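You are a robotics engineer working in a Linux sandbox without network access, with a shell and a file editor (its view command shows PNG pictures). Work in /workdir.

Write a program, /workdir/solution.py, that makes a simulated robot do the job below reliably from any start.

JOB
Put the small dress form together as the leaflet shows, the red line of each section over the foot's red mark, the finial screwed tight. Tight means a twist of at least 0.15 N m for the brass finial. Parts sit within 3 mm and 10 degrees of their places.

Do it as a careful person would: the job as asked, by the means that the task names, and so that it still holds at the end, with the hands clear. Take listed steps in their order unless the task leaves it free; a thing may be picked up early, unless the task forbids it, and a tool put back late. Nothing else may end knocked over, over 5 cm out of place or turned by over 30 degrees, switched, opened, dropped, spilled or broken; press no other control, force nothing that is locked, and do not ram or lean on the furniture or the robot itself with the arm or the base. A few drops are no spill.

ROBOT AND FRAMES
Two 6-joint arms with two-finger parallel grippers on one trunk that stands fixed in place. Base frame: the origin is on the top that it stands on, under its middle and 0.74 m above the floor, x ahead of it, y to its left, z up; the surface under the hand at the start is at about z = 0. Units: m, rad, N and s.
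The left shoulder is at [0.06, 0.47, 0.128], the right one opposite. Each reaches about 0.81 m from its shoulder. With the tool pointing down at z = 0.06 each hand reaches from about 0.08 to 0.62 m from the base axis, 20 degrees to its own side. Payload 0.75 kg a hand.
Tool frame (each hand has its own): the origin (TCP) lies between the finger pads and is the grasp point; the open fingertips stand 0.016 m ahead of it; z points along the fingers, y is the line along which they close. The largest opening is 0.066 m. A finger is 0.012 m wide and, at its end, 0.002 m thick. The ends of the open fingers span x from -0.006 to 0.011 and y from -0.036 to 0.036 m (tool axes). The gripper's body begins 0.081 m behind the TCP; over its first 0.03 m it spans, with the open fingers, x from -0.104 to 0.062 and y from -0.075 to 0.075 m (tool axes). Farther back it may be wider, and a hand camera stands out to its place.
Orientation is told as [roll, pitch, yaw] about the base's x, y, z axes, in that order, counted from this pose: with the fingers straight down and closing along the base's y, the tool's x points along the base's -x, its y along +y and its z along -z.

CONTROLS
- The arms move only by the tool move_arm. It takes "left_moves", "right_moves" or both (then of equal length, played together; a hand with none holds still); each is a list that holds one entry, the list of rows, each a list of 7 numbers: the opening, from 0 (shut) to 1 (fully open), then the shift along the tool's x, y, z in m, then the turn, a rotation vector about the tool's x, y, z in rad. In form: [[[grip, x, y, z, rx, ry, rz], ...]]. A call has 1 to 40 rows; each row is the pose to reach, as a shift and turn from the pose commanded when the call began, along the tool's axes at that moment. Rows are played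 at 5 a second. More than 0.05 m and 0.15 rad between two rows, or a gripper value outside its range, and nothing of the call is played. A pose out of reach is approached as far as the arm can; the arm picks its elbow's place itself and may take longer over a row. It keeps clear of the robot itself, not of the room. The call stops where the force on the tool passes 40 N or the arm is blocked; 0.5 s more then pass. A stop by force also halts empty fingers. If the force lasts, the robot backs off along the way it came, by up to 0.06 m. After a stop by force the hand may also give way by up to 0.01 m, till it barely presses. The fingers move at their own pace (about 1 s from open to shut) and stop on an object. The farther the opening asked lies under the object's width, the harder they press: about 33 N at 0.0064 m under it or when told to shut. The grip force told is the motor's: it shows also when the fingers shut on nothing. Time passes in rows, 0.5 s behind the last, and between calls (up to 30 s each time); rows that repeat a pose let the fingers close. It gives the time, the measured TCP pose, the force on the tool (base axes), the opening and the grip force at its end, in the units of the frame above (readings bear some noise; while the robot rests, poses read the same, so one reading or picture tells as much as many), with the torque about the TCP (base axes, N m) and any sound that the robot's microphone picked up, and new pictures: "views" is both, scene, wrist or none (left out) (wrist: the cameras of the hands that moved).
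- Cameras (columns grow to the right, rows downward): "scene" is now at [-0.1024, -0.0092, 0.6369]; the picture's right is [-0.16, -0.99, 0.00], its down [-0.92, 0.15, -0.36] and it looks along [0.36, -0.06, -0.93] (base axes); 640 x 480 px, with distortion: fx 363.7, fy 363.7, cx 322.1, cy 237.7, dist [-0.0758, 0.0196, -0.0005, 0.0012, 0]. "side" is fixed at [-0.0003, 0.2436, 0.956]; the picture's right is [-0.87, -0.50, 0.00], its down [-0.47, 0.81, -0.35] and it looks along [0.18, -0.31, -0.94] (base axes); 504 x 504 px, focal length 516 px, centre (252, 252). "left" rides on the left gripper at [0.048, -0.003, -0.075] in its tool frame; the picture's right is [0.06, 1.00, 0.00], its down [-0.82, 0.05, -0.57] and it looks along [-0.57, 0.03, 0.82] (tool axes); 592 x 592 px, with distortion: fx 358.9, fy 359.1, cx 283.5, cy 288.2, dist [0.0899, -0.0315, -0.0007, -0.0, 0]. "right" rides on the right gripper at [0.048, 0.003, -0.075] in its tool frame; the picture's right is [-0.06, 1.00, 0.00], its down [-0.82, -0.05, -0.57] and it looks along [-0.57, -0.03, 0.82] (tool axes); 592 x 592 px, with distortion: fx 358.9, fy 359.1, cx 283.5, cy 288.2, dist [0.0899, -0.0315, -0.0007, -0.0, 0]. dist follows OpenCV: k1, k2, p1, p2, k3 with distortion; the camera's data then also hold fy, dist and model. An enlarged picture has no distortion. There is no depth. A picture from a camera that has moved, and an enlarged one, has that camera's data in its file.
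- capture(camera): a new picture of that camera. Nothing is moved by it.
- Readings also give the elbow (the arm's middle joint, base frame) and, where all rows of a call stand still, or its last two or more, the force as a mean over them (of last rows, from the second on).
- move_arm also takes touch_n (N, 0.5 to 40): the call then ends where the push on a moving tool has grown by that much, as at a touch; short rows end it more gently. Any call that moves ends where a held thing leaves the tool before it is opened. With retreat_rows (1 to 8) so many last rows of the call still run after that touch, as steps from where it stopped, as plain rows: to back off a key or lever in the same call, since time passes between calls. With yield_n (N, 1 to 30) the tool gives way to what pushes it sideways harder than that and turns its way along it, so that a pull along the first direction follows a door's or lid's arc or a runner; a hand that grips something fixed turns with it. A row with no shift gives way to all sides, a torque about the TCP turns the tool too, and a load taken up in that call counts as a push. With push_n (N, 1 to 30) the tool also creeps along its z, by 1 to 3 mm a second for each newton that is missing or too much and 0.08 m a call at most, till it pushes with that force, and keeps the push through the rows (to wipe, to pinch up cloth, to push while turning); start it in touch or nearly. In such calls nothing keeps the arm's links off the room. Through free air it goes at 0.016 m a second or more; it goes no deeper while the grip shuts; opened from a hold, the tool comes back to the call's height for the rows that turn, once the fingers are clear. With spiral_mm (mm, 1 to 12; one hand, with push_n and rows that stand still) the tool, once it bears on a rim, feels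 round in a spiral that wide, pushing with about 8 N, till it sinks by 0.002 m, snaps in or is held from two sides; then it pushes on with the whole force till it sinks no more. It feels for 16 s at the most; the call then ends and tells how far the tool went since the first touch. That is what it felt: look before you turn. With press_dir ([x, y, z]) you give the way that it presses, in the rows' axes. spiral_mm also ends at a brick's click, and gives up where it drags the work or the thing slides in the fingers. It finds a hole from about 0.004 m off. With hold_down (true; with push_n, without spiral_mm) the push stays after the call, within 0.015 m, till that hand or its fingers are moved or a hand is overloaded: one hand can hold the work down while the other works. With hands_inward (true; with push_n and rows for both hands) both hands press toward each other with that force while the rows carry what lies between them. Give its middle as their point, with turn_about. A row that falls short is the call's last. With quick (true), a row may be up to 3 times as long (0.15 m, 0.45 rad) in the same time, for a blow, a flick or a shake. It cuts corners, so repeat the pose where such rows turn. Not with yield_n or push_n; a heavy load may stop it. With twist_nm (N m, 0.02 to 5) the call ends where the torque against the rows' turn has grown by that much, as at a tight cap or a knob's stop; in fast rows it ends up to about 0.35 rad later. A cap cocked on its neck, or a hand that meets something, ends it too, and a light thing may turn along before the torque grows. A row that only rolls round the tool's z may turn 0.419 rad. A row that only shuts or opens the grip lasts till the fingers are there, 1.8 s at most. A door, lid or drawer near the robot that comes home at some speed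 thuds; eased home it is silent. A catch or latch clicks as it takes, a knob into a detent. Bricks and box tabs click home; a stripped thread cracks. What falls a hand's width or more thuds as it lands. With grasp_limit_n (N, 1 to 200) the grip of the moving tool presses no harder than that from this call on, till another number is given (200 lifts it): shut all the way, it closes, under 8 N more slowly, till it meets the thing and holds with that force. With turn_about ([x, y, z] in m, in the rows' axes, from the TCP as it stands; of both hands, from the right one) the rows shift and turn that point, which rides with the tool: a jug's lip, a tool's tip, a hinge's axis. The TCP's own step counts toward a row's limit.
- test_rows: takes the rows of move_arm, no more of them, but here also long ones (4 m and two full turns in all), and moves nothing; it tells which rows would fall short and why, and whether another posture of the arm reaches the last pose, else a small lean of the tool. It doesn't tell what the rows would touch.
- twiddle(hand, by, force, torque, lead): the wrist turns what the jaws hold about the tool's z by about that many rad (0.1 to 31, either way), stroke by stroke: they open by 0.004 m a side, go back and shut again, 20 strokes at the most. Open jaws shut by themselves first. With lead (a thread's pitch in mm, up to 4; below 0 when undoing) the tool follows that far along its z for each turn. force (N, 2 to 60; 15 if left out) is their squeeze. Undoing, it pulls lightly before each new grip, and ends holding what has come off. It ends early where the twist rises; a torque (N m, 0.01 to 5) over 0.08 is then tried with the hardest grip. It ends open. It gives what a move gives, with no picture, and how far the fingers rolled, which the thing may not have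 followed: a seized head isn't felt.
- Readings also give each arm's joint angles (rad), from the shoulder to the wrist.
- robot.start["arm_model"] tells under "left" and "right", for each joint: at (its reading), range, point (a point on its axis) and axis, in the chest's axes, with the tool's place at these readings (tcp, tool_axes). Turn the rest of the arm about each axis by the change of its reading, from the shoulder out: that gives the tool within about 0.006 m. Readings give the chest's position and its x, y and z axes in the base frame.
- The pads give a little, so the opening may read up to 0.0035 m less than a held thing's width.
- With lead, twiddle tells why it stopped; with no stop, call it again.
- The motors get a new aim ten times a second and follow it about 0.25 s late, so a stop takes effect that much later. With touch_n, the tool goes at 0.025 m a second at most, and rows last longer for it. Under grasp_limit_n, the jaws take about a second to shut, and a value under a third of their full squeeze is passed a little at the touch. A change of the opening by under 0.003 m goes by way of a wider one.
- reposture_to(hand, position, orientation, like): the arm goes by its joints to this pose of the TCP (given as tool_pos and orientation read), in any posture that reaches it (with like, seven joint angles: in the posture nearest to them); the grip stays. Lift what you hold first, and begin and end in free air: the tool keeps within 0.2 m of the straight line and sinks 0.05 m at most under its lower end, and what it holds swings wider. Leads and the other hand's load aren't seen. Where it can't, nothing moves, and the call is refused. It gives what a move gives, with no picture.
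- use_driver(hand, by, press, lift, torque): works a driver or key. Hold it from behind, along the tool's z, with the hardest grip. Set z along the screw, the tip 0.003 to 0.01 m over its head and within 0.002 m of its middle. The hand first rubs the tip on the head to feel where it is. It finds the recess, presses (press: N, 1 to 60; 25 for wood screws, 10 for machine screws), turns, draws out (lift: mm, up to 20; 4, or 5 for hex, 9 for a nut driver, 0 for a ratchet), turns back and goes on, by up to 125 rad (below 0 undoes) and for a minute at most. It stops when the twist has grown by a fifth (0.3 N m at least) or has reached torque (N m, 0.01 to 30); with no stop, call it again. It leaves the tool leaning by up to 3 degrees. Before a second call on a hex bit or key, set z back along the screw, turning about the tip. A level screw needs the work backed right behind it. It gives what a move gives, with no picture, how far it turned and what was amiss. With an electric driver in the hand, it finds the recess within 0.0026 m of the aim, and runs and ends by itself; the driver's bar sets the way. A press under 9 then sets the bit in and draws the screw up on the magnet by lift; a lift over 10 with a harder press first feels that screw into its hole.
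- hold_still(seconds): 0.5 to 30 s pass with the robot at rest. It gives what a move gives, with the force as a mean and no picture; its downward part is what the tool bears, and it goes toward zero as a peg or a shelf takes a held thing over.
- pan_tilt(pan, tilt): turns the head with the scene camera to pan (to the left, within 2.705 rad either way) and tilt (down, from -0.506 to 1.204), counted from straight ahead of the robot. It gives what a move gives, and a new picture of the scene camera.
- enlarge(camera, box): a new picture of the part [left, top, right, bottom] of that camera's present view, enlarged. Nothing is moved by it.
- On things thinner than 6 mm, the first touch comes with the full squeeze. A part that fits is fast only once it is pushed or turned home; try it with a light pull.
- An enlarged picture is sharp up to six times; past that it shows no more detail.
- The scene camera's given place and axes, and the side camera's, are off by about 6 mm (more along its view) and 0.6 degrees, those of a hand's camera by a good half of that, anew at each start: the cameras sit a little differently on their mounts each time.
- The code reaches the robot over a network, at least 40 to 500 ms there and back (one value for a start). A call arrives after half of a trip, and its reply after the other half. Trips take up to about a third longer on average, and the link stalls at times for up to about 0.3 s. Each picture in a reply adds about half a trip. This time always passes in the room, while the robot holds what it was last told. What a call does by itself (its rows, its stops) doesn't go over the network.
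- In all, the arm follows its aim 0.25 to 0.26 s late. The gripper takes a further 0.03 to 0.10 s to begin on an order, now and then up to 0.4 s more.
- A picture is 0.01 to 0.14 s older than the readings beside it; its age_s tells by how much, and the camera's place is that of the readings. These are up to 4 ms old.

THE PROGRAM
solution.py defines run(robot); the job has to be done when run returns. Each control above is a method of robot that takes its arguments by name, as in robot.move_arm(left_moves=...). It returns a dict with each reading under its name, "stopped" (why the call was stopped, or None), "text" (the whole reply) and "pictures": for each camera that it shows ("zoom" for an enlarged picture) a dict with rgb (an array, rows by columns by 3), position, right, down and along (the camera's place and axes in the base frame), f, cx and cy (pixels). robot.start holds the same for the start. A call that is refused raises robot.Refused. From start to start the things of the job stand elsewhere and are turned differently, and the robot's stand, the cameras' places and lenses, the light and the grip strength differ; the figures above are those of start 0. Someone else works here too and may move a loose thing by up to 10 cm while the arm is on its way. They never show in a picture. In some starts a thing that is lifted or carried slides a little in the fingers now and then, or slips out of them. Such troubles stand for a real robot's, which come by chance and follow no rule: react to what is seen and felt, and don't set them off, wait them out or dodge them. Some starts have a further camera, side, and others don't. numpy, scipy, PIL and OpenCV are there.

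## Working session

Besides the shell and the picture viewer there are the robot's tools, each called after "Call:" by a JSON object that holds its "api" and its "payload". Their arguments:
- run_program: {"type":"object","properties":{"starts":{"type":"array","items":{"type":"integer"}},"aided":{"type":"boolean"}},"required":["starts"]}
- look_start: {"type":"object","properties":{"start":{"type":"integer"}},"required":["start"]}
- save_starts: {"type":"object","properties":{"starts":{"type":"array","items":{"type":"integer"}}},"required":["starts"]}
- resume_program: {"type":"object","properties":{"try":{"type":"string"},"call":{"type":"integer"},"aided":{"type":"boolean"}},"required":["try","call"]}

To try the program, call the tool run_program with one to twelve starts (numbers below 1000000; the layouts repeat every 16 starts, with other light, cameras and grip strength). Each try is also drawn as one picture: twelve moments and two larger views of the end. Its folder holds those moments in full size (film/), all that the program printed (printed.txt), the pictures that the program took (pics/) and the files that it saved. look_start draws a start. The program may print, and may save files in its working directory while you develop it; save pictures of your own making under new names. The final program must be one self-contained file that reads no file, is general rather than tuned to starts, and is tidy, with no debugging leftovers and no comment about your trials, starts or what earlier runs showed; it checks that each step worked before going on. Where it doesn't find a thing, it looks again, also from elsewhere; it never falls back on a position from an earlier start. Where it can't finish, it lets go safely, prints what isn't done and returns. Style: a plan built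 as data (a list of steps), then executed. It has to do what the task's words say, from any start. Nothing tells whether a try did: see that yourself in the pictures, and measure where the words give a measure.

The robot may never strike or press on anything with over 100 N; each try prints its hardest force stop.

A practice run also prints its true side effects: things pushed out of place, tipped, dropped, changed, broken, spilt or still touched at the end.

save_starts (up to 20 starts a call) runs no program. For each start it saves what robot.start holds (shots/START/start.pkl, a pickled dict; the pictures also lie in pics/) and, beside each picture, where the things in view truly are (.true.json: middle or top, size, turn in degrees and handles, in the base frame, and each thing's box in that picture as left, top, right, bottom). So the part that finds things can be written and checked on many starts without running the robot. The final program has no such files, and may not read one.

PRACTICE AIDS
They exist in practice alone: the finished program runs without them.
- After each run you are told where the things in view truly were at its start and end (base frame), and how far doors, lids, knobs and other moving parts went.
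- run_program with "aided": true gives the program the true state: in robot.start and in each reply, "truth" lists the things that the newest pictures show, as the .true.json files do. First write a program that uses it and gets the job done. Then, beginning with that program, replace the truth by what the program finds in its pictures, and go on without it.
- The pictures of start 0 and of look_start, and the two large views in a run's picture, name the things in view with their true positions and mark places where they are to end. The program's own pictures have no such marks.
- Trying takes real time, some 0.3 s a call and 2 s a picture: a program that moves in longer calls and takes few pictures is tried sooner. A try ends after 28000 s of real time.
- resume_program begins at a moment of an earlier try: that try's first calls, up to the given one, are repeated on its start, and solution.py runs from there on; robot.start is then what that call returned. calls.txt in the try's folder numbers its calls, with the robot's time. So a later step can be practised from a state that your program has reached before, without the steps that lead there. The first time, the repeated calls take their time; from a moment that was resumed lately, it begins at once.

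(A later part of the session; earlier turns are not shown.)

```bash
cd /workdir && cat src/j_cell.py src/k_holds.py
```

```text
# ---------------------------------------------------------------- the robot and what it knows of the table

class Cell:
    def __init__(self, robot):
        self.robot, self.belief, self.random = robot, Belief(), np.random.default_rng(0)
        self.things = {name: self.belief.add(Thing(name)) for name in LOOKS}
        self.foot, self.pole = self.things["foot"], self.things["pole"]
        self.hands = [Hand(self, side) for side in ("left", "right")]
        self.head = self.belief.add(Frame(np.eye(4)))
        self.scene = self.belief.add(Camera(np.eye(4), self.head), np.r_[[7 * MM] * 3, [0.7 * DEG] * 3])
        self.lens, self.rests, self.clutter = None, None, np.zeros((0, 3))

    def call(self, control, **arguments):
        try:
            reply = getattr(self.robot, control)(**arguments)
        except self.robot.Refused as refusal:
            raise Trouble(f"{control} was refused: {refusal}") from refusal
        if "left_tool_pos" in reply:
            for hand in self.hands:
                hand.read(reply)
        return reply

    def found(self):
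        return [thing for thing in self.things.values() if thing.found]

    def riding_on(self, thing):
        """The thing and all that has been put on it."""
        return [thing] + [rider for other in self.found() if other.parent is thing for rider in self.riding_on(other)]

    def fixtures(self):
        """The shapes and poses of the robot's own posts and of the pole's rests."""
        rests = [] if self.rests is None else [(RESTS, self.things["pole board"].T @ self.rests)]
        return [(MAST, np.eye(4)), *rests] + [(PEDESTAL, hand.base) for hand in self.hands]

    def floor(self, X, grown=0.0):
        """The height of the table or of a board under each point."""
        z = np.zeros(len(X))
        for board in self.found():
            if "board" in board.name:
                z[np.all(abs(apply(inverse(board.T), X)[:, :2]) < board.shape.box[1, :2] + grown, 1)] = board.shape.height
        return z

    def flat_under(self, X):
        """The height of the floor under these points, or None if a board's edge runs there."""
        low, high = self.floor(X, -3 * MM).min(), self.floor(X, 3 * MM).max()
        return low if low == high else None

    def hiders(self, view, thing=None):
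        things = [(t.shape, t.T, 0.7 * MM) for t in self.found() if t is not thing and "board" not in t.name]
        arms = [(shape, T, margin + 2 * MM) for hand in self.hands
                for shape, T, margin in hand.pieces(hand.q, hand.width)[-2 if view.camera is hand.camera else 0:]]
        return things + arms + [(shape, T, MM) for shape, T in self.fixtures()]

    # pictures

    def aim_head(self):
        self.lens = self.call("pan_tilt", pan=0.0, tilt=1.1)["pictures"]["scene"]
        self.head.local = told_pose(self.lens)
        return View(self.lens, self.scene)

    def enlarged(self, corners):
        """The scene camera's picture between two corners, given as slopes to its axis."""
        bent = corners * (1 + self.lens["dist"][0] * np.sum(corners ** 2, 1))[:, None]
        box = bent * self.lens["f"] + [self.lens["cx"], self.lens["cy"]]
        size = np.array(self.lens["rgb"].shape[1::-1])
        box = np.clip(box + np.maximum(-box[0], 0) - np.maximum(box[1] - size, 0), 0, size)
        picture = self.call("enlarge", camera="scene", box=box.ravel().astype(int).tolist())["pictures"]["zoom"]
        self.head.local = told_pose(picture)
        return picture

    def overview(self, columns, rows):
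        """The table as the scene camera shows it, put together from so many enlarged pictures."""
        u, v = np.linspace(-0.78, 0.78, columns + 1), np.linspace(-0.3, 0.48, rows + 1)
        tiles = [self.enlarged(np.array([[u[i] - 0.02, v[k] - 0.015], [u[i + 1] + 0.02, v[k + 1] + 0.015]]))
                 for k in range(rows) for i in range(columns)]
        return View(stitched(tiles), self.scene)

    def close_up(self, *points):
        Y = apply(inverse(self.scene.T), np.array(points))
        slopes = Y[:, :2] / Y[:, 2:]
        half = np.array([4, 3]) * max(0.037, *((np.ptp(slopes, axis=0) + 0.16) / [8, 6]))
        return View(self.enlarged((slopes.min(0) + slopes.max(0)) / 2 + [-half, half]), self.scene)

    def capture(self, hand):
        return View(self.call("capture", camera=hand.side)["pictures"][hand.side], hand.camera)

    # what pictures tell

    def learn_cast(self, view):
        """Notes in what colour this picture's camera shows the bare table."""
        X = np.array(list(itertools.product(np.arange(0, 0.4, 0.015), np.arange(-0.33, 0.33, 0.015), [0])))
        X = X[(self.floor(X, 10 * MM) == 0) & view.inside(view.project(X))]
        X = X[in_sight(X, view.eye, self.hiders(view))]
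        if len(X) > 60:
            view.camera.cast = np.median(view.sample(view.raw_shades, view.project(X)), 0)

    def measure(self, view, thing, hiders, starts, extra=0.0):
        """The best fit of the thing from these starts, if it is a likely one. The extra covariance allows it more."""
        shape, prior = thing.shape, thing.T
        covariance, best = self.belief.covariance(thing, view.camera) + extra, None
        for T in starts:
            trace = view.trace(shape, T, hiders)
            if len(trace) >= 15:
                spot, extent = trace[:, 0].mean(0), norm(trace[:, 0].std(0))
                blur = (0.8 if "board" in thing.name else 0.25) * MM
                misfit, doubt = scatter(T, blur, blur / extent, T @ pose(None, spot)), widest(covariance, T[:3, :3] @ spot)
                if doubt * view.scale(apply(T, spot)) > 2:
                    T, _ = view.slide(T, trace, min(3 * doubt, 0.1), 0.7 * MM + doubt / 12,
                                      patches(view, thing, T) if doubt > 8 * MM else ())
                fit = view.fit(shape, T, prior, covariance + misfit, hiders, (8, 5, 3, 2, 1.3, 1.3)[2 * (doubt < MM):])
                miss, soften = twist_between(prior, fit.T), np.linalg.inv(np.eye(6) + fit.weight @ misfit)
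                likely = fit.count >= 15 and miss @ np.linalg.solve(covariance + misfit, miss) < 40
                if likely and fit.share > (best.share if best else 0.45):
                    best = Sighting(fit.T, soften @ fit.weight, soften @ fit.pull, fit.share, fit.count)
        return best

    def sight(self, view, thing, upset=None):
        """Measures the thing where it is believed to be. Tells whether it is there, or None if it isn't in sight.

        An upset, as the arguments of scatter, is how far it may be off after all. It counts if it fits clearly better.
        """
        T, hiders = thing.T, self.hiders(view, thing)
        best = self.measure(view, thing, hiders, [T])
        if upset and not (best and best.share > 0.8):
            _, tilts, about = upset
            steps = [k for k in itertools.product(*(range(-2, 3) if t > 8 * DEG else [0] for t in tilts)) if norm(k) <= 2]
            starts = [about @ pose(turn(tilts * k)) @ inverse(about) @ T for k in steps]
            other = self.measure(view, thing, hiders, starts, scatter(T, *upset))
            share, count = (best.share + 0.08, 0.7 * best.count) if best else (0.5, 0)
            if other and other.share > share and other.count > count:
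                best = other
                self.belief.loosen(thing, *upset)
        if not best:
            shown, whole = (len(view.trace(thing.shape, T, some)) for some in (hiders, ()))
            return False if view.inside(view.project(thing.middle)) and shown > max(15, 0.4 * whole) else None
        self.belief.fuse(thing, view.camera, best.T, best.weight, best.pull)
        if len(thing.shape.red):
            self.check_front(view, thing, hiders)
        return True

    def check_front(self, view, thing, hiders):
        """Adds up the evidence for the side that the red line is on, and turns the thing round if it is against."""
        ahead, behind = (red_vote(view, thing.shape, T, hiders) for T in (thing.T, thing.T @ HALF_TURN))
        thing.front = min(thing.front + ahead - behind, 100)
        if thing.front < -10 and not any(other.parent is thing for other in self.things.values()):
            thing.local, thing.front = thing.local @ HALF_TURN, -thing.front
            self.belief.fade(thing, 0)
            self.belief.loosen(thing, 4 * MM, 4 * DEG, pose(None, thing.middle))
            self.sight(view, thing)

    def look(self, view, things):
        """Measures all these things that the picture shows, and returns those that are missing from it."""
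        return [thing for thing in things if thing.name != "leaflet" and self.sight(view, thing) is False]

    def place(self, view, thing, T):
        """Starts afresh with the thing lying where the picture shows it."""
        self.belief.put(thing, T)
        self.belief.loosen(thing, 20 * MM, 10 * DEG, pose(None, thing.middle))
        sighting = view.fit(thing.shape, T, T, self.belief.covariance(thing, view.camera), self.hiders(view, thing), (2, 1.3))
        misfit = scatter(T, *((0.01, 0.1) if thing.name == "leaflet" else (0.5 * MM, 2 * DEG)), T)
        self.belief.fuse(thing, view.camera, sighting.T, np.linalg.solve(np.eye(6) + sighting.weight @ misfit, sighting.weight))
        thing.found = True

    def even_floor(self, thing):
        """The height of the floor if the thing stands upright where that is even, else None."""
        T, cloud = thing.T, thing.shape.cloud
        if angle_between(T[:3, 2], UP) < 15 * DEG:
            return 0.0 if thing.name in FLAT else self.flat_under(apply(T, cloud[cloud[:, 2] < MM]))

    def leaning(self, thing):
        """The upset of a thing that may lean on a board's edge in another way than is believed."""
        tilt = 11 if self.even_floor(thing) is None else 2
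        return 3 * MM, np.array([tilt, tilt, 8]) * DEG, pose(None, thing.middle)

    def ground(self, *things):
        """Takes in that loose things rest on the floor, and that those which stand where it is even stand level."""
        for thing in sorted(things, key=lambda thing: thing.name not in FLAT):
            if thing.found and thing.parent is None and thing is not self.pole:
                T, X, z = thing.T, apply(thing.T, thing.shape.cloud), self.even_floor(thing)
                if z is not None:
                    self.belief.pin(thing, None, pose(swing(T[:3, 2], UP) @ T[:3, :3], [*T[:2, 3], z]),
                                    [1, 1, 0.3 * MM], [0.3 * DEG, 0.3 * DEG, 10], pose(None, T[:3, 3]))
                else:
                    self.belief.pin(thing, None, shifted(T, -UP * (X[:, 2] - self.floor(X)).min()),
                                    [1, 1, 4 * MM], 10, pose(None, thing.middle))

    def slack(self, view):
        """The covariance that the camera's error adds to a pose."""
        covariance = self.belief.covariance(view.camera)
        return lambda T: lever(T[:3, 3] - view.eye) @ covariance @ lever(T[:3, 3] - view.eye).T

    def options(self, view, thing):
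        """Likeness, pose and middle of the thing wherever it may be and no other thing is."""
        if thing not in view.maps:
            view.maps[thing] = [(score, T, apply(T, thing.shape.middle))
                                for score, T in candidates(view, thing, self.hiders(view, thing), self.slack(view))]
        taken = [other.middle for other in self.found() if other.looks is thing.looks]
        return [option for option in view.maps[thing] if all(norm((option[2] - at)[:2]) > 22 * MM for at in taken)]

    def best_option(self, view, thing):
        """The likeliest pose that leaves the lost things which look like this one their own places."""
        rivals = [self.options(view, other) for other in self.things.values()
                  if other.looks is thing.looks and other is not thing and not other.found]

        def merit(option):
            return option[0] + sum(max([0.45] + [score for score, _, at in rival if norm((at - option[2])[:2]) > 22 * MM])
                                   for rival in rivals)

        return max(self.options(view, thing), key=merit, default=(0.0, None))[:2]

    def find(self, view, thing):
        """Searches the picture for the thing; a small or doubtful one is looked at again from close up."""
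        thing.found, thing.front = False, 0.0
        score, T = self.best_option(view, thing)
        if score > 0.3 and view.camera is self.scene and thing.name not in (*FLAT, "pole"):
            if score < 0.8 or not len(thing.shape.red):
                middle = apply(T, thing.shape.middle)
                view = self.close_up(middle)
                near = [option[:2] for option in self.options(view, thing) if norm((option[2] - middle)[:2]) < 30 * MM]
                score, T = max([refined(view, thing, T, self.hiders(view, thing), self.slack(view)), *near],
                               key=lambda option: option[0])
        if score > (0.25 if thing.name == "leaflet" else 0.5):
            self.place(view, thing, T)
            if score < 0.8 and thing.name not in (*FLAT, "pole"):
                self.sight(view, thing, self.leaning(thing))

    def find_clutter(self, view):
        """Notes large coloured patches that are none of the things, as heaps to keep off."""
        step = 8 * MM
        grid = np.stack(np.meshgrid(np.arange(0, 0.66, step), np.arange(-0.66, 0.66, step), [0.01]), -1)[:, :, 0]
        pixels = view.project(grid)
        coloured = (norm(view.sample(view.shades, pixels)[..., 1:]) > 0.25) & view.inside(pixels)
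        coloured &= self.floor(grid.reshape(-1, 3), 15 * MM).reshape(coloured.shape) == 0
        heaps = cv2.morphologyEx(coloured.astype(np.uint8), cv2.MORPH_OPEN, np.ones((9, 9), np.uint8))
        near = cv2.dilate(heaps, np.ones((11, 11), np.uint8))
        spots = grid[(near > 0) & coloured]
        spots = spots[in_sight(spots, view.eye, self.hiders(view))]
        self.clutter = np.vstack([spots + UP * rise for rise in (0, 0.015, 0.03)])


# ---------------------------------------------------------------- choosing holds

@dataclass
class Grip:
    """How a thing may be held. A place is a height on its axis and how far ahead of the TCP that lies, in mm.

    Angles are the tool's to that axis, in degrees: the best and the flattest for fitting the thing, and all to try.
    """
    places: tuple
    spins: range
    best_angle: float
    flattest: float = 70
    angles: tuple = (0, 15, 30, 45, 56, 62, 75, 90, 110, 130, -15, -30, -45, -56)


ANY_SPIN, ACROSS = range(0, 360, 15), range(0, 360, 180)
GRIPS = {
    "pole": Grip(((130, 3), (130, 11)), range(0, 360, 90), 66, 70, (56, 62, 68, 75, 90, 105, -50, -60, -75, -90)),
    "column": Grip(((19, 4), (19, 10)), ANY_SPIN, 58),
    "hip": Grip(((23, 2), (27, 5), (37, 5)), ACROSS, 58),
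    "waist": Grip(((22, 2), (26, 5), (36, 5)), ACROSS, 56),
    "bust": Grip(((26, 2), (30, 5), (37, 5)), ACROSS, 50),
    "neck": Grip(((11, 4), (11, 10)), ANY_SPIN, 30),
    "plate": Grip(((5, 5), (5, 11), (5, 15)), ANY_SPIN, 15),
    "finial": Grip(((16.5, 2.5), (16.5, 7), (16.5, 11)), ANY_SPIN, 0, 1),
}


class Hold:
    """A hand and its tool's pose in the frame of a thing, with the costs of that for fitting and for carrying it."""

    def __init__(self, hand, grasp, width, cost=0.0, shakiness=0.0):
        self.hand, self.grasp, self.width, self.cost, self.shakiness = hand, grasp, width, cost, shakiness
        self.opening = min(OPENING, width + 18 * MM)

    def strain(self, T, rise):
        """The joints' cost of holding the thing at T and of rising with it."""
        tool = T @ self.grasp
        low = strain(self.hand.joints(tool))
        return low if low == np.inf else low + strain(self.hand.joints(shifted(tool, UP * rise)))

    def risk(self, room, T, rise):
        """The cost of how close to other things that takes the hand, coming or going empty included."""
        tool = T @ self.grasp
        gap = room.gap_along(tool, shifted(tool, UP * rise), self.width)
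        gap = min(gap, room.standoff(tool, self.opening)[0]) if gap > 0 else gap
        return 3 * np.exp(-gap / (4 * MM)) if gap > 0 else np.inf


def holds_of(thing, hands, grip):
    cloud, holds = thing.shape.cloud, []
    for spin, angle, (rank, (height, pad)) in itertools.product(grip.spins, grip.angles, enumerate(grip.places)):
        R = pointing(spin * DEG, angle * DEG)
        across = cloud[abs(cloud[:, 2] - height * MM) < 10 * MM] @ R[:, 1]
        grasp = pose(R, (UP * height - R[:, 2] * pad) * MM + R[:, 1] * (across.min() + across.max()) / 2)
        if abs(angle) < 65:
            grasp[2, 3] += max(0, 1.7 * MM - apply(grasp, FINGERS[1].cloud)[:, 2].min())
        holds += [Hold(hand, grasp, np.ptp(across), abs(angle - grip.best_angle) / 60 + 0.4 * rank, 0.8 * rank)
                  for hand in hands]
    return holds


def cheapest(options, further, count):
    """The first few options (cost, ...) in order whose further cost, which is slow to reckon, is finite; the best first."""
    chosen = []
    for cost, *option in sorted(options, key=lambda option: option[0]):
        if cost == np.inf or len(chosen) == count:
            break
        cost += further(*option)
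        if cost < np.inf:
            chosen.append((cost, *option))
    return sorted(chosen, key=lambda option: option[0])


class Chooser:
    """Finds a hold that takes a thing to one of its goals, or first to a spot from where another hold can."""
    LIFT = 40 * MM

    def __init__(self, cell, thing, lift=LIFT, **poses):
        self.cell, self.thing, self.lift = cell, thing, lift
        self.rooms = {hand: Room(cell, hand, **{**poses, thing.name: None}) for hand in cell.hands}
        self.holds, self.risks = holds_of(thing, cell.hands, GRIPS[thing.name]), {}

    def risk(self, hold, T, rise):
        key = hold, T.tobytes()
        if key not in self.risks:
            self.risks[key] = hold.risk(self.rooms[hold.hand], T, rise)
        return self.risks[key]

    def taking(self, hold):
        """The cost of a hold where the thing lies. Those like one that has failed cost more, and at last are given up."""
        failed = sum(hand is hold.hand and apart(grasp, hold.grasp) < 45 * MM for hand, grasp in self.thing.failed)
        return hold.strain(self.thing.T, self.lift) + hold.shakiness + (1.5 * failed if failed < 3 else np.inf)

    def givings(self, goals, rise):
        return [(hold.cost + hold.strain(goal, rise), hold, goal) for hold in self.holds for goal in goals
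                if hold.grasp[2, 2] < -np.cos(GRIPS[self.thing.name].flattest * DEG)]

    def cost_of_taking(self, T):
        """The cost of the best of a sample of holds, were the thing to lie at T."""
        holds = [hold for hold in self.holds if (T @ hold.grasp)[2, 2] < -np.cos(66 * DEG)]
        sample = np.random.default_rng(0).permutation(holds)[:120]
        options = cheapest([(hold.strain(T, self.lift) + hold.shakiness, hold) for hold in sample],
                           lambda hold: self.risk(hold, T, self.lift), 4)
        return options[0][0] if options else np.inf

    def direct(self, givings, rise):
        taking = {hold: self.taking(hold) for hold in {option[1] for option in givings if option[0] < np.inf}}
        options = [(cost + taking[hold], hold, goal) for cost, hold, goal in givings if hold in taking]

        def risk(hold, goal):
            first = self.risk(hold, self.thing.T, self.lift)
            return first if first == np.inf else first + self.risk(hold, goal, rise)

        return cheapest(options, risk, 10)

    def from_above(self):
        """The best hold along the thing's axis for turning it where it is."""
        options = self.direct(self.givings([self.thing.T], 0), 0)
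        if not options:
            raise Trouble(f"neither hand can come at the {self.thing.name} from above")
        return options[0][1]

    def spots(self):
        """The cost and the place of free and even spots."""
        cell, room = self.cell, self.rooms[self.cell.hands[0]]
        ring = np.array([level(a) for a in np.arange(12) * np.pi / 6]) * (self.thing.shape.box[1, 0] + 8 * MM)
        spots = []
        for x, y in itertools.product(np.arange(0.08, 0.4, 0.02), np.arange(-0.32, 0.33, 0.02)):
            z = cell.flat_under(ring + [x, y, 0])
            free = room.tree.query([x, y, 15 * MM])[0] - ring[0, 0]
            if z is not None and free > 15 * MM:
                away = norm(self.thing.middle[:2] - [x, y])
                spots.append((np.exp(-free / 0.04) + away / 0.6, np.array([x, y, z])))
        chosen = []
        for cost, spot in sorted(spots, key=lambda option: option[0]):
            if all(norm(spot - other) > 55 * MM for _, other in chosen):
                chosen.append((cost, spot))
        return chosen

    def rest_poses(self, hold, tilt, spots):
        """The cost and the pose for the ways in which a hold can put the thing down at this tilt."""
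        shape, poses = self.thing.shape, []
        for side in (0, np.pi)[:1 + (tilt != 0)]:
            R = about_x(tilt * DEG) @ about_z(side - heading(hold.grasp[:3, 1]))
            offset = R @ shape.middle * [1, 1, 0] + UP * (shape.cloud @ R[2]).min()
            if (R @ hold.grasp[:3, 2])[2] < -np.cos(66 * DEG):
                poses += [(cost, pose(about_z(yaw), spot) @ pose(R, -offset))
                          for cost, spot in spots for yaw in np.arange(12) * np.pi / 6]
        return [(cost + hold.strain(T, self.LIFT), T) for cost, T in poses]

    def by_way_of(self, tilt, seconds):
        """Holds and rest poses at this tilt from which one of the second holds, if any are given, can go on."""
        spots = self.spots()
        usable = [hold for hold in self.holds if self.rest_poses(hold, tilt, spots[:1])]
        firsts = [option for hand in self.cell.hands for option in cheapest(
            [(self.taking(hold) + abs(hold.grasp[2, 2] + 1) / 2, hold) for hold in usable if hold.hand is hand],
            lambda hold: self.risk(hold, self.thing.T, self.lift), 12)[:3]]
        options = []
        for first_cost, hold in firsts:
            for cost, T in self.rest_poses(hold, tilt, spots):
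                if cost < np.inf:
                    nexts = [(more + second.strain(T, self.LIFT), second) for more, second in seconds] or [(0, hold)]
                    options += [(first_cost + cost + more, hold, T, second)
                                for more, second in sorted(nexts, key=lambda option: option[0])[:2]]

        def risk(hold, T, second):
            last = self.risk(second, T, self.LIFT)
            return last if last == np.inf else last + self.risk(hold, T, self.LIFT)

        return cheapest(options, risk, 10)

    def choose(self, goals, rise, fair):
        """A hold, if there is one, and the pose to put the thing down in unless it can go to a goal at a fair cost."""
        givings = self.givings(goals, rise)
        direct = self.direct(givings, rise)
        if direct and direct[0][0] < fair:
            return direct[0][1], None
        seconds = [option[:2] for hand in self.cell.hands for option in cheapest(
            [option for option in givings if option[1].hand is hand], lambda hold, goal: self.risk(hold, goal, rise), 8)[:4]]
        if not seconds:
            raise Trouble(f"neither hand can bring the {self.thing.name} to its place")
        tilts, leaning = self.thing.looks.tilts, angle_between(self.thing.T[:3, 2], UP) / DEG
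        staged = self.by_way_of(tilts[0], seconds)
        if direct and (not staged or direct[0][0] < staged[0][0] + 1):
            return direct[0][1], None
        steep = [(0, hold) for hold in self.holds if hold.hand is min(seconds, key=lambda option: option[0])[1].hand
                 and hold.grasp[2, 2] < -0.99 and not hold.shakiness]
        if steep and not staged:
            staged = self.by_way_of(tilts[0], steep[::len(steep) // 6 + 1])
        for tilt in tilts[1:]:
            if not staged and 0 < tilt < leaning + 20 and not len(self.thing.shape.red):
                staged = self.by_way_of(tilt, [])
        return staged[0][1:3] if staged else (None, None)


class Tipping:
    """A fallen thing's quarter turn from T onto the face that lies ahead.

    One that fits between the fingers is pinched and rolled over. A longer one is scooped up by its overhanging end.
    """

    def __init__(self, cell, thing, T, ahead):
        self.cell, self.T, self.X, self.middle = cell, T, apply(T, thing.shape.cloud), apply(T, thing.shape.middle)
        self.ahead = T[:3, :3] @ ahead
        self.way = unit(self.ahead * [1, 1, 0])
        self.hinge = np.cross(UP, self.way)
        self.below = np.cross(self.hinge, self.ahead)
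        self.pinched = np.ptp(self.X @ self.ahead) < OPENING - 6 * MM

    def tipped(self, angle):
        """The thing's pose when it has got so far from level."""
        pivot = self.X[np.argmax(self.X @ (self.way - UP))]
        M = pose(turn(self.hinge * (angle + np.arcsin(self.ahead[2]))), pivot) @ pose(None, -pivot)
        X = apply(M, self.X)
        return shifted(M, -UP * (X[:, 2] - self.cell.floor(X)).min()) @ self.T

    def tools(self, roll):
        """The tool's poses on the way."""
        def tool(forward, tips):
            return pose(np.c_[self.hinge * roll, np.cross(forward, self.hinge * roll), forward], tips - forward * 16 * MM)

        def carried(T, angle):
            return self.tipped(angle * DEG) @ inverse(self.T) @ T

        along, low = (self.X - self.middle) @ self.ahead, (self.X - self.middle) @ self.below
        if self.pinched:
            grip = tool(self.below, self.middle + self.below * (low.min() + 24 * MM))
            return [grip] + [carried(grip, angle) for angle in (20, 40, 58)]
        slant = turn(self.hinge * 28 * DEG) @ self.way
        pad = np.cross(self.hinge, slant)
        edge = self.X[np.argmax(self.X @ (-self.way - UP))]
        edge = edge - self.hinge * ((edge - self.middle) @ self.hinge)
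        edge[2] = max(edge[2] - 4.5 * MM, self.cell.floor(edge[None])[0] + MM)
        tools = [tool(slant, edge + self.way * ahead * MM - pad * OPENING / 2) for ahead in (-6, 10)]
        for angle, depth, slack in ((15, 10, 0), (30, 10, 0), (48, 14, 0), (62, 42, 3), (75, 42, 5), (88, 42, 5)):
            reach = along.min() + depth * MM
            under = self.middle + self.ahead * reach + self.below * (low[along < reach].max() + slack * MM)
            forward = turn(self.hinge * (np.clip(angle, 28, 55) - angle) * DEG) @ self.ahead
            tools.append(carried(tool(forward, under - np.cross(self.hinge, forward) * OPENING / 2), angle))
        return tools
```

```bash
cd /workdir && cat src/m_work.py
```

```text
# ---------------------------------------------------------------- looking, taking and putting down

class Worker:
    """The robot's plain skills."""

    def __init__(self, robot):
        self.cell = Cell(robot)
        self.belief, self.things, self.hands = self.cell.belief, self.cell.things, self.cell.hands

    def travel(self, hand, T):
        """Goes there round everything, giving the more room the less the arm is known."""
        goal = hand.joints(T)
        if goal is None:
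            raise Trouble(f"the {hand.side} hand can't reach that far")
        margin = 16 * MM + min(self.belief.doubt(hand.tool, self.cell.foot, np.zeros(3)), 20 * MM)
        hand.follow(Room(self.cell, hand).route(goal, hand.width, hand.held, margin))

    def withdraw(self, hand):
        if apart(hand.T, hand.rest) > 50 * MM:
            self.travel(hand, hand.rest)
        hand.regain_aim()

    def clear_view(self):
        """Draws both hands up and back from the table before anything is known of it."""
        for hand in self.hands:
            hand.regain_aim()
            hand.follow([np.linspace(hand.q, hand.joints(hand.rest), 25)])

    def survey(self):
        cell, plain = self.cell, self.cell.aim_head()
        cell.learn_cast(plain)
        view = cell.overview(3, 2)
        for thing in self.things.values():
            cell.find(plain if thing.name == "leaflet" else view, thing)
        if not cell.foot.found:
            raise Trouble("the foot isn't found")
        cell.ground(*cell.found())
        if cell.pole.found and self.things["pole board"].found:
            cell.rests = inverse(self.things["pole board"].T) @ cell.pole.T
        cell.find_clutter(plain)

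    def viewpoints(self, hand, point, distance, azimuths):
        """Tool poses, with room around them, from which the hand's camera looks at the point along those azimuths."""
        room = Room(self.cell, hand)
        margin = 20 * MM + self.belief.doubt(hand.tool, self.cell.foot, np.zeros(3)) / 2
        for azimuth, tilt in itertools.product(azimuths, (0, 25 * DEG, -25 * DEG)):
            R = pointing(azimuth, tilt)
            T = pose(R, point - R @ apply(hand.mount, UP * distance))
            q = hand.joints(T)
            if strain(q) < 0.7 and room.gap(q, OPENING) > min(margin, 28 * MM):
                yield T

    def view_from(self, hand, T):
        self.travel(hand, T)
        view = self.cell.capture(hand)
        self.cell.learn_cast(view)
        self.cell.look(view, self.cell.found())
        return view

    def calibrate(self, side):
        """Shows the things to the hand's camera from postures far apart, which teaches the arm's errors."""
        cell, hand, visited = self.cell, next(hand for hand in self.hands if hand.side == side), []
        near = sorted((t for t in cell.found() if t.name in GRIPS), key=lambda t: norm(t.middle - hand.base[:3, 3]))
        for rank, thing in enumerate([cell.foot, *near[:1], cell.foot, *near[1:3]]):
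            facing = heading(thing.middle - hand.base[:3, 3])
            azimuths = facing + np.arange(-4, 5) * 30 * DEG * (rank > 0)
            options = list(self.viewpoints(hand, thing.middle, 0.24 if rank else 0.32, np.unique(azimuths)))
            if options:
                T = max(options, key=lambda T: min((norm(hand.joints(T) - q) for q in visited), default=0))
                self.view_from(hand, T)
                visited.append(hand.q)
        self.withdraw(hand)

    def confirm_front(self, thing):
        """Looks at the side where the red line should be, unless enough of it has been seen."""
        for hand in sorted(self.hands, key=lambda hand: norm(thing.middle - hand.base[:3, 3])):
            if len(thing.shape.red) and thing.front < 25:
                azimuths = heading(thing.T[:3, 1]) + np.array([0, 180, 35, -35, 145, -145]) * DEG
                for T in itertools.islice(self.viewpoints(hand, thing.middle, 0.22, azimuths), 1):
                    self.view_from(hand, T)
                    self.withdraw(hand)

    def check_table(self):
        """Makes sure that the loose things lie where they are believed to, and finds those that don't."""
        cell = self.cell
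        loose = [thing for thing in self.things.values() if thing.parent is None and thing.name != "leaflet"]
        missing = cell.look(cell.overview(2, 1), [thing for thing in loose if thing.found])
        if missing or not all(thing.found for thing in loose):
            view = cell.overview(3, 2)
            for thing in cell.look(view, missing):
                if thing.name in FLAT:
                    cell.sight(view, thing, pushed(thing))
                else:
                    thing.found = False
            for thing in loose:
                if not thing.found:
                    cell.find(view, thing)
                    cell.ground(thing)

    def search(self, thing):
        """Looks for the thing with the hands' cameras, first where it was last known."""
        spots = [np.array([x, y, 0]) for x in (0.05, 0.33) for y in (-0.25, 0, 0.25)]
        for spot in [thing.middle * [1, 1, 0], *sorted(spots, key=lambda spot: norm(spot - thing.middle))]:
            for hand in sorted(self.hands, key=lambda hand: norm(spot - hand.base[:3, 3]))[:1 + (abs(spot[1]) < 0.12)]:
                azimuths = heading(spot - hand.base[:3, 3]) + np.array([0, 40, -40]) * DEG
                for T in itertools.islice(self.viewpoints(hand, spot, 0.27, azimuths), 1):
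                    self.cell.find(self.view_from(hand, T), thing)
                    self.withdraw(hand)
                    if thing.found:
                        self.cell.ground(thing)
                        return
        raise Trouble(f"the {thing.name} isn't found")

    def inspect(self, hand, thing):
        """Looks at the thing from near by before it is touched. Raises unless it lies about as was planned for."""
        cell, view, axis = self.cell, self.cell.capture(hand), thing.T[:3, 2]
        if not cell.sight(view, thing, cell.leaning(thing)):
            cell.find(view, thing)
            cell.ground(thing)
            raise Trouble(f"the {thing.name} isn't where it was")
        cell.look(view, [other for other in cell.found() if other is not thing])
        cell.ground(thing)
        if angle_between(axis, thing.T[:3, 2]) > 8 * DEG:
            raise Trouble(f"the {thing.name} leans otherwise than it seemed")

    def approach(self, hold, thing):
        """Brings the open hand round the thing, after a look at it from near by."""
        hand = hold.hand

        def standoff():
            gap, T = Room(self.cell, hand, **{thing.name: None}).standoff(thing.T @ hold.grasp, hold.opening)
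            if gap <= 0:
                raise Trouble(f"there is no room to take the {thing.name}")
            return T

        hand.open_to(hold.opening)
        self.travel(hand, standoff())
        self.inspect(hand, thing)
        hand.settle(standoff(), 2 * MM, 2)
        hand.settle(thing.T @ hold.grasp, 0.9 * MM, 4)

    def pick(self, hold, thing, lift):
        hand = hold.hand
        thing.failed.append((hand, hold.grasp))
        self.approach(hold, thing)
        hand.open_to(0)
        if not -9 * MM < hand.width - hold.width < 4 * MM:
            raise Trouble(f"the fingers closed to {hand.width / MM:.0f} mm on the {thing.name}")
        self.belief.attach(thing, hand.tool)
        hand.held, hand.taken_at = thing, hand.T
        self.belief.loosen(thing, 1.5 * MM, 3 * DEG, hand.T)
        hand.glide(shifted(hand.T, UP * lift))
        self.check_hold(hand)
        thing.failed.pop()

    def check_hold(self, hand):
        """Measures how the thing sits in the fingers, where it may have slid. Returns the picture."""
        thing, view = hand.held, self.cell.capture(hand)
        if hand.width < 4 * MM:
            hand.lose_load()
            raise Trouble(f"the {thing.name} has slipped out")
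        self.belief.loosen(thing, np.array([1, 0.3, 1]) * MM, np.array([0.5, 1.5, 0.5]) * DEG, hand.T)
        swung = 3 if thing.name == "finial" else 14
        if not self.cell.sight(view, thing, (np.array([7, 1, 7]) * MM, np.array([3, swung, 6]) * DEG, hand.T)):
            raise Trouble(f"the {thing.name} isn't seen in the fingers")
        return view

    def let_go(self, hand, parent=None):
        """Opens the fingers and backs away from what is between them."""
        thing = hand.held
        hand.held = None
        if thing:
            self.belief.attach(thing, parent)
            self.belief.loosen(thing, 1.5 * MM, 3 * DEG, thing.T)
        between_fingers = {t.name: None for t in self.cell.found() if t is thing or norm(t.middle - hand.T[:3, 3]) < 25 * MM}
        room = Room(self.cell, hand, **between_fingers)
        hand.open_to(OPENING if room.gap(hand.q, OPENING, grasping=True) > 5 * MM else hand.opening)
        gap, T = room.standoff(hand.T, hand.opening)
        for way in ([T] if gap > 0 else []) + [shifted(hand.T, -hand.T[:3, 2] * back * MM) for back in (40, 20)]:
            if hand.line(hand.T, way) is not None:
                hand.glide(way)
                break

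    def set_down(self, hand, T):
        thing = hand.held
        self.travel(hand, shifted(T, UP * Chooser.LIFT) @ inverse(thing.local))
        view = self.check_hold(hand)
        self.cell.look(view, [other for other in self.cell.found() if other is not thing])
        hand.settle(shifted(T, UP * 5 * MM) @ inverse(thing.local), 2 * MM, 2)
        hand.glide(shifted(T, -UP * 0.5 * MM) @ inverse(thing.local), 0.15, free=False)
        self.let_go(hand)
        self.cell.sight(self.cell.capture(hand), thing, self.cell.leaning(thing))
        self.cell.ground(thing)

    def put_back(self, hand):
        """Lowers the held thing to the place that it was taken from."""
        self.travel(hand, shifted(hand.taken_at, UP * Chooser.LIFT))
        hand.settle(shifted(hand.taken_at, UP * 10 * MM), 2 * MM, 2)
        hand.glide(hand.taken_at, 0.15, free=False)

    def choose_push(self, thing, pushes):
        """The hand, its first pose and the shift for the cheapest push. Each is a cost, a point on its line and a shift."""
        cell, X = self.cell, apply(thing.T, thing.shape.cloud)
        riders = {other.name: None for other in cell.riding_on(thing)}
        rooms = {hand: (Room(cell, hand), Room(cell, hand, **riders)) for hand in self.hands}
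        height = X[:, 2].min() + (4.5 * MM if thing.name in FLAT else min(thing.shape.height / 2, 9 * MM))
        leans, options = list(itertools.product((45, 25), (0, 20, -20, 45, -45))), []
        if np.ptp(X[:, 2]) < 25 * MM:
            leans += [(0, 0), *itertools.product((45, 25), (85, -85))]
        for cost, point, shift in pushes:
            tips, way = np.array([*point[:2], height]), unit(shift)
            behind = np.max((tips - X[norm(np.cross(X - tips, way)) < 6 * MM]) @ way, initial=0)
            for hand, (tilt, aside), roll in itertools.product(self.hands, leans, (-90, 90)):
                R = pointing(heading(way) + aside * DEG, tilt * DEG) @ about_z(roll * DEG)
                first = pose(R, tips - way * (behind + 8 * MM) - R[:, 2] * 16 * MM)
                strains = strain(hand.joints(first)) + strain(hand.joints(shifted(first, shift + way * 8 * MM)))
                options.append((cost + strains + (abs(aside) + 45 - tilt) / 40, hand, first, shift))

        def risk(hand, first, shift):
            gap = rooms[hand][0].standoff(first, 0)[0]
            if gap > 0:
                gap = min(gap, rooms[hand][1].gap_along(first, shifted(first, shift + unit(shift) * 8 * MM), 0))
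            return np.exp(-gap / (4 * MM)) if gap > 0 else np.inf

        options = cheapest(options, risk, 8)
        if not options:
            raise Trouble(f"the {thing.name} can't be pushed to a better place")
        return options[0][1:]

    def shifts(self, thing):
        """The shifts over the table that are open to the thing."""
        cell, X = self.cell, apply(thing.T, thing.shape.cloud[::len(thing.shape.cloud) // 300 + 1])
        room = Room(cell, self.hands[0], **{other.name: None for other in cell.riding_on(thing)})
        least = min(5 * MM, room.distance(X, 0) - MM)
        for azimuth, length in itertools.product(np.arange(24) * 15 * DEG, np.array([15, 24, 33, 42, 60, 80]) * MM):
            shift = level(azimuth) * length
            swept = np.vstack([X + shift * share for share in (0.25, 0.5, 0.75, 1)])
            inside = swept[:, 0].min() > TABLE[0, 0] + 25 * MM and (cell.floor(swept, 2 * MM) < swept[:, 2] + 2 * MM).all()
            if inside and room.distance(swept, 0) > least and room.distance(X + shift, 0) > 5 * MM:
                yield shift

    def push(self, thing, pushes):
        """Pushes the thing over the table with the shut fingertips, and measures it afresh."""
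        cell = self.cell
        hand, first, shift = self.choose_push(thing, pushes)
        first, way = inverse(thing.T) @ first, unit(shift)
        hand.open_to(0)
        self.travel(hand, Room(cell, hand).standoff(thing.T @ first, 0)[1])
        if thing in cell.look(cell.capture(hand), cell.found()):
            raise Trouble(f"the {thing.name} isn't where it was")
        hand.settle(thing.T @ first, 1.2 * MM, 3, weights=[0.5, 0.5, 1])
        last = shifted(thing.T @ first, shift + way * 8 * MM)
        hand.glide(last, 0.15, free=False)
        hand.glide(shifted(last, way * np.clip((last - hand.T)[:3, 3] @ way, 0, 10 * MM)), 0.15, free=False)
        thing.local = shifted(thing.local, shift - way * ((last - hand.T)[:3, 3] @ way))
        self.belief.loosen(thing, np.array([5, 5, 0.1]) * MM, np.array([0.1, 0.1, 5]) * DEG, pose(None, thing.middle))
        hand.glide(shifted(hand.T, -hand.T[:3, 2] * 40 * MM - way * 5 * MM))
        if thing is cell.foot:
            cell.look(cell.capture(hand), cell.riding_on(thing))
        self.withdraw(hand)
        hand.open_to(OPENING)
        if thing is cell.foot:
            view = cell.close_up(*(other.middle for other in cell.riding_on(thing)))
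            cell.sight(view, thing, pushed(thing))
            cell.look(view, cell.found())
        else:
            thing.found = False

    def make_room(self, thing, cost):
        """Pushes a thing to where its pose costs less, or at least away from what is round it and from the table's edge."""
        room, X = Room(self.cell, self.hands[0], **{thing.name: None}), apply(thing.T, thing.shape.cloud[::40])

        def price(shift):
            free = min(room.tree.query(X + shift)[0].min(), (X + shift)[:, 0].min() - TABLE[0, 0] - 30 * MM)
            remote = norm((thing.middle + shift)[:2] - [0.2, np.sign(thing.middle[1]) * 0.19])
            return min(cost(shifted(thing.T, shift)), 7) + 3 * np.exp(-free / 0.02) + (norm(shift) + 1.3 * remote) / 0.06

        self.push(thing, [(price(shift), thing.middle, shift) for shift in self.shifts(thing)])
        thing.failed.clear()

    def spin(self, thing, angle):
        """Turns a lying thing by roughly this angle, with a push beside its middle."""
        X, pushes = apply(thing.T, thing.shape.cloud) - thing.middle, []
        for azimuth in heading(thing.T[:3, 2]) + np.arange(4) * np.pi / 2:
            aside = level(azimuth - np.sign(angle) * np.pi / 2)
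            length = np.clip(0.45 * abs(angle) / DEG, 10, 32) * MM
            pushes.append((0, thing.middle + aside * 0.55 * (X @ aside).max(), level(azimuth) * length))
        self.push(thing, pushes)

    def choose_tipping(self, thing, T, rooms):
        """The cost, the hand, the face to come down and the tool's roll, for tipping the thing nearer to upright."""
        options = []
        for ahead in [-UP] if T[2, 2] > -0.7 else [np.array([0, side, 0]) for side in (-1, 1)]:
            tipping = Tipping(self.cell, thing, T, ahead)
            swept = np.vstack([apply(tipping.tipped(angle * DEG), thing.shape.cloud[::20]) for angle in (30, 60, 90)])
            if swept[:, 0].min() > TABLE[0, 0] + 20 * MM and rooms[self.hands[0]].distance(swept, 0) > 3 * MM:
                for hand, roll in itertools.product(self.hands, (1, -1)):
                    tools = [shifted(tool, UP * 3 * MM) for tool in tipping.tools(roll)]
                    options.append((max(strain(hand.joints(tool)) for tool in tools), hand, ahead, roll, tools))

        def risk(hand, ahead, roll, tools):
            gap = min(rooms[hand].standoff(tools[0], OPENING)[0], rooms[hand].standoff(tools[-1], OPENING)[0],
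                      *(rooms[hand].gap_along(A, B, OPENING) for A, B in zip(tools, tools[1:])))
            return np.exp(-gap / (4 * MM)) if gap > 0 else np.inf

        return (*cheapest(options, risk, 3), (np.inf, None, None, None))[0][:4]

    def help_up(self, thing):
        """Tips a fallen thing nearer to upright, or else turns or pushes it to where that can be done."""
        rooms = {hand: Room(self.cell, hand, **{thing.name: None}) for hand in self.hands}

        def cost(T, angle):
            middle = apply(T, thing.shape.middle)
            return self.choose_tipping(thing, pose(about_z(angle), middle) @ shifted(T, -middle), rooms)[0]

        _, hand, ahead, roll = self.choose_tipping(thing, thing.T, rooms)
        if hand:
            return self.tip(hand, thing, ahead, roll)
        angles = wrap(np.arange(18) * 20 * DEG)
        usable = np.array([cost(thing.T, angle) < np.inf for angle in angles])
        if usable.any():
            with suppress(Trouble):
                narrow = np.sum([~np.roll(usable, k) for k in (-1, 1)], 0)
                return self.spin(thing, angles[usable][np.argmin((abs(angles) + narrow)[usable])])
        self.make_room(thing, lambda T: min(cost(T, k * np.pi / 2) + abs(k) for k in (0, 1, -1, 2)))

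    def tip(self, hand, thing, ahead, roll):
        """Gives a fallen thing a quarter turn over its lower edge."""
        first = Tipping(self.cell, thing, thing.T, ahead).tools(roll)[0]
        hand.open_to(OPENING)
        self.travel(hand, Room(self.cell, hand, **{thing.name: None}).standoff(shifted(first, UP * 3 * MM), OPENING)[1])
        self.inspect(hand, thing)
        tipping = Tipping(self.cell, thing, thing.T, ahead)
        tools = tipping.tools(roll)
        lines = [hand.line(A, B) for A, B in zip(tools, tools[1:])]
        if any(line is None for line in lines):
            raise Trouble(f"the {hand.side} hand can't tip the {thing.name}")
        hand.settle(tools[0], MM, 4)
        thing.found = False
        if tipping.pinched:
            hand.open_to(0)
        hand.follow([np.vstack(lines)], 0.25, free=False)
        hand.open_to(OPENING)
        hand.glide(shifted(hand.T, -hand.T[:3, 2] * 55 * MM))
        self.withdraw(hand)
```

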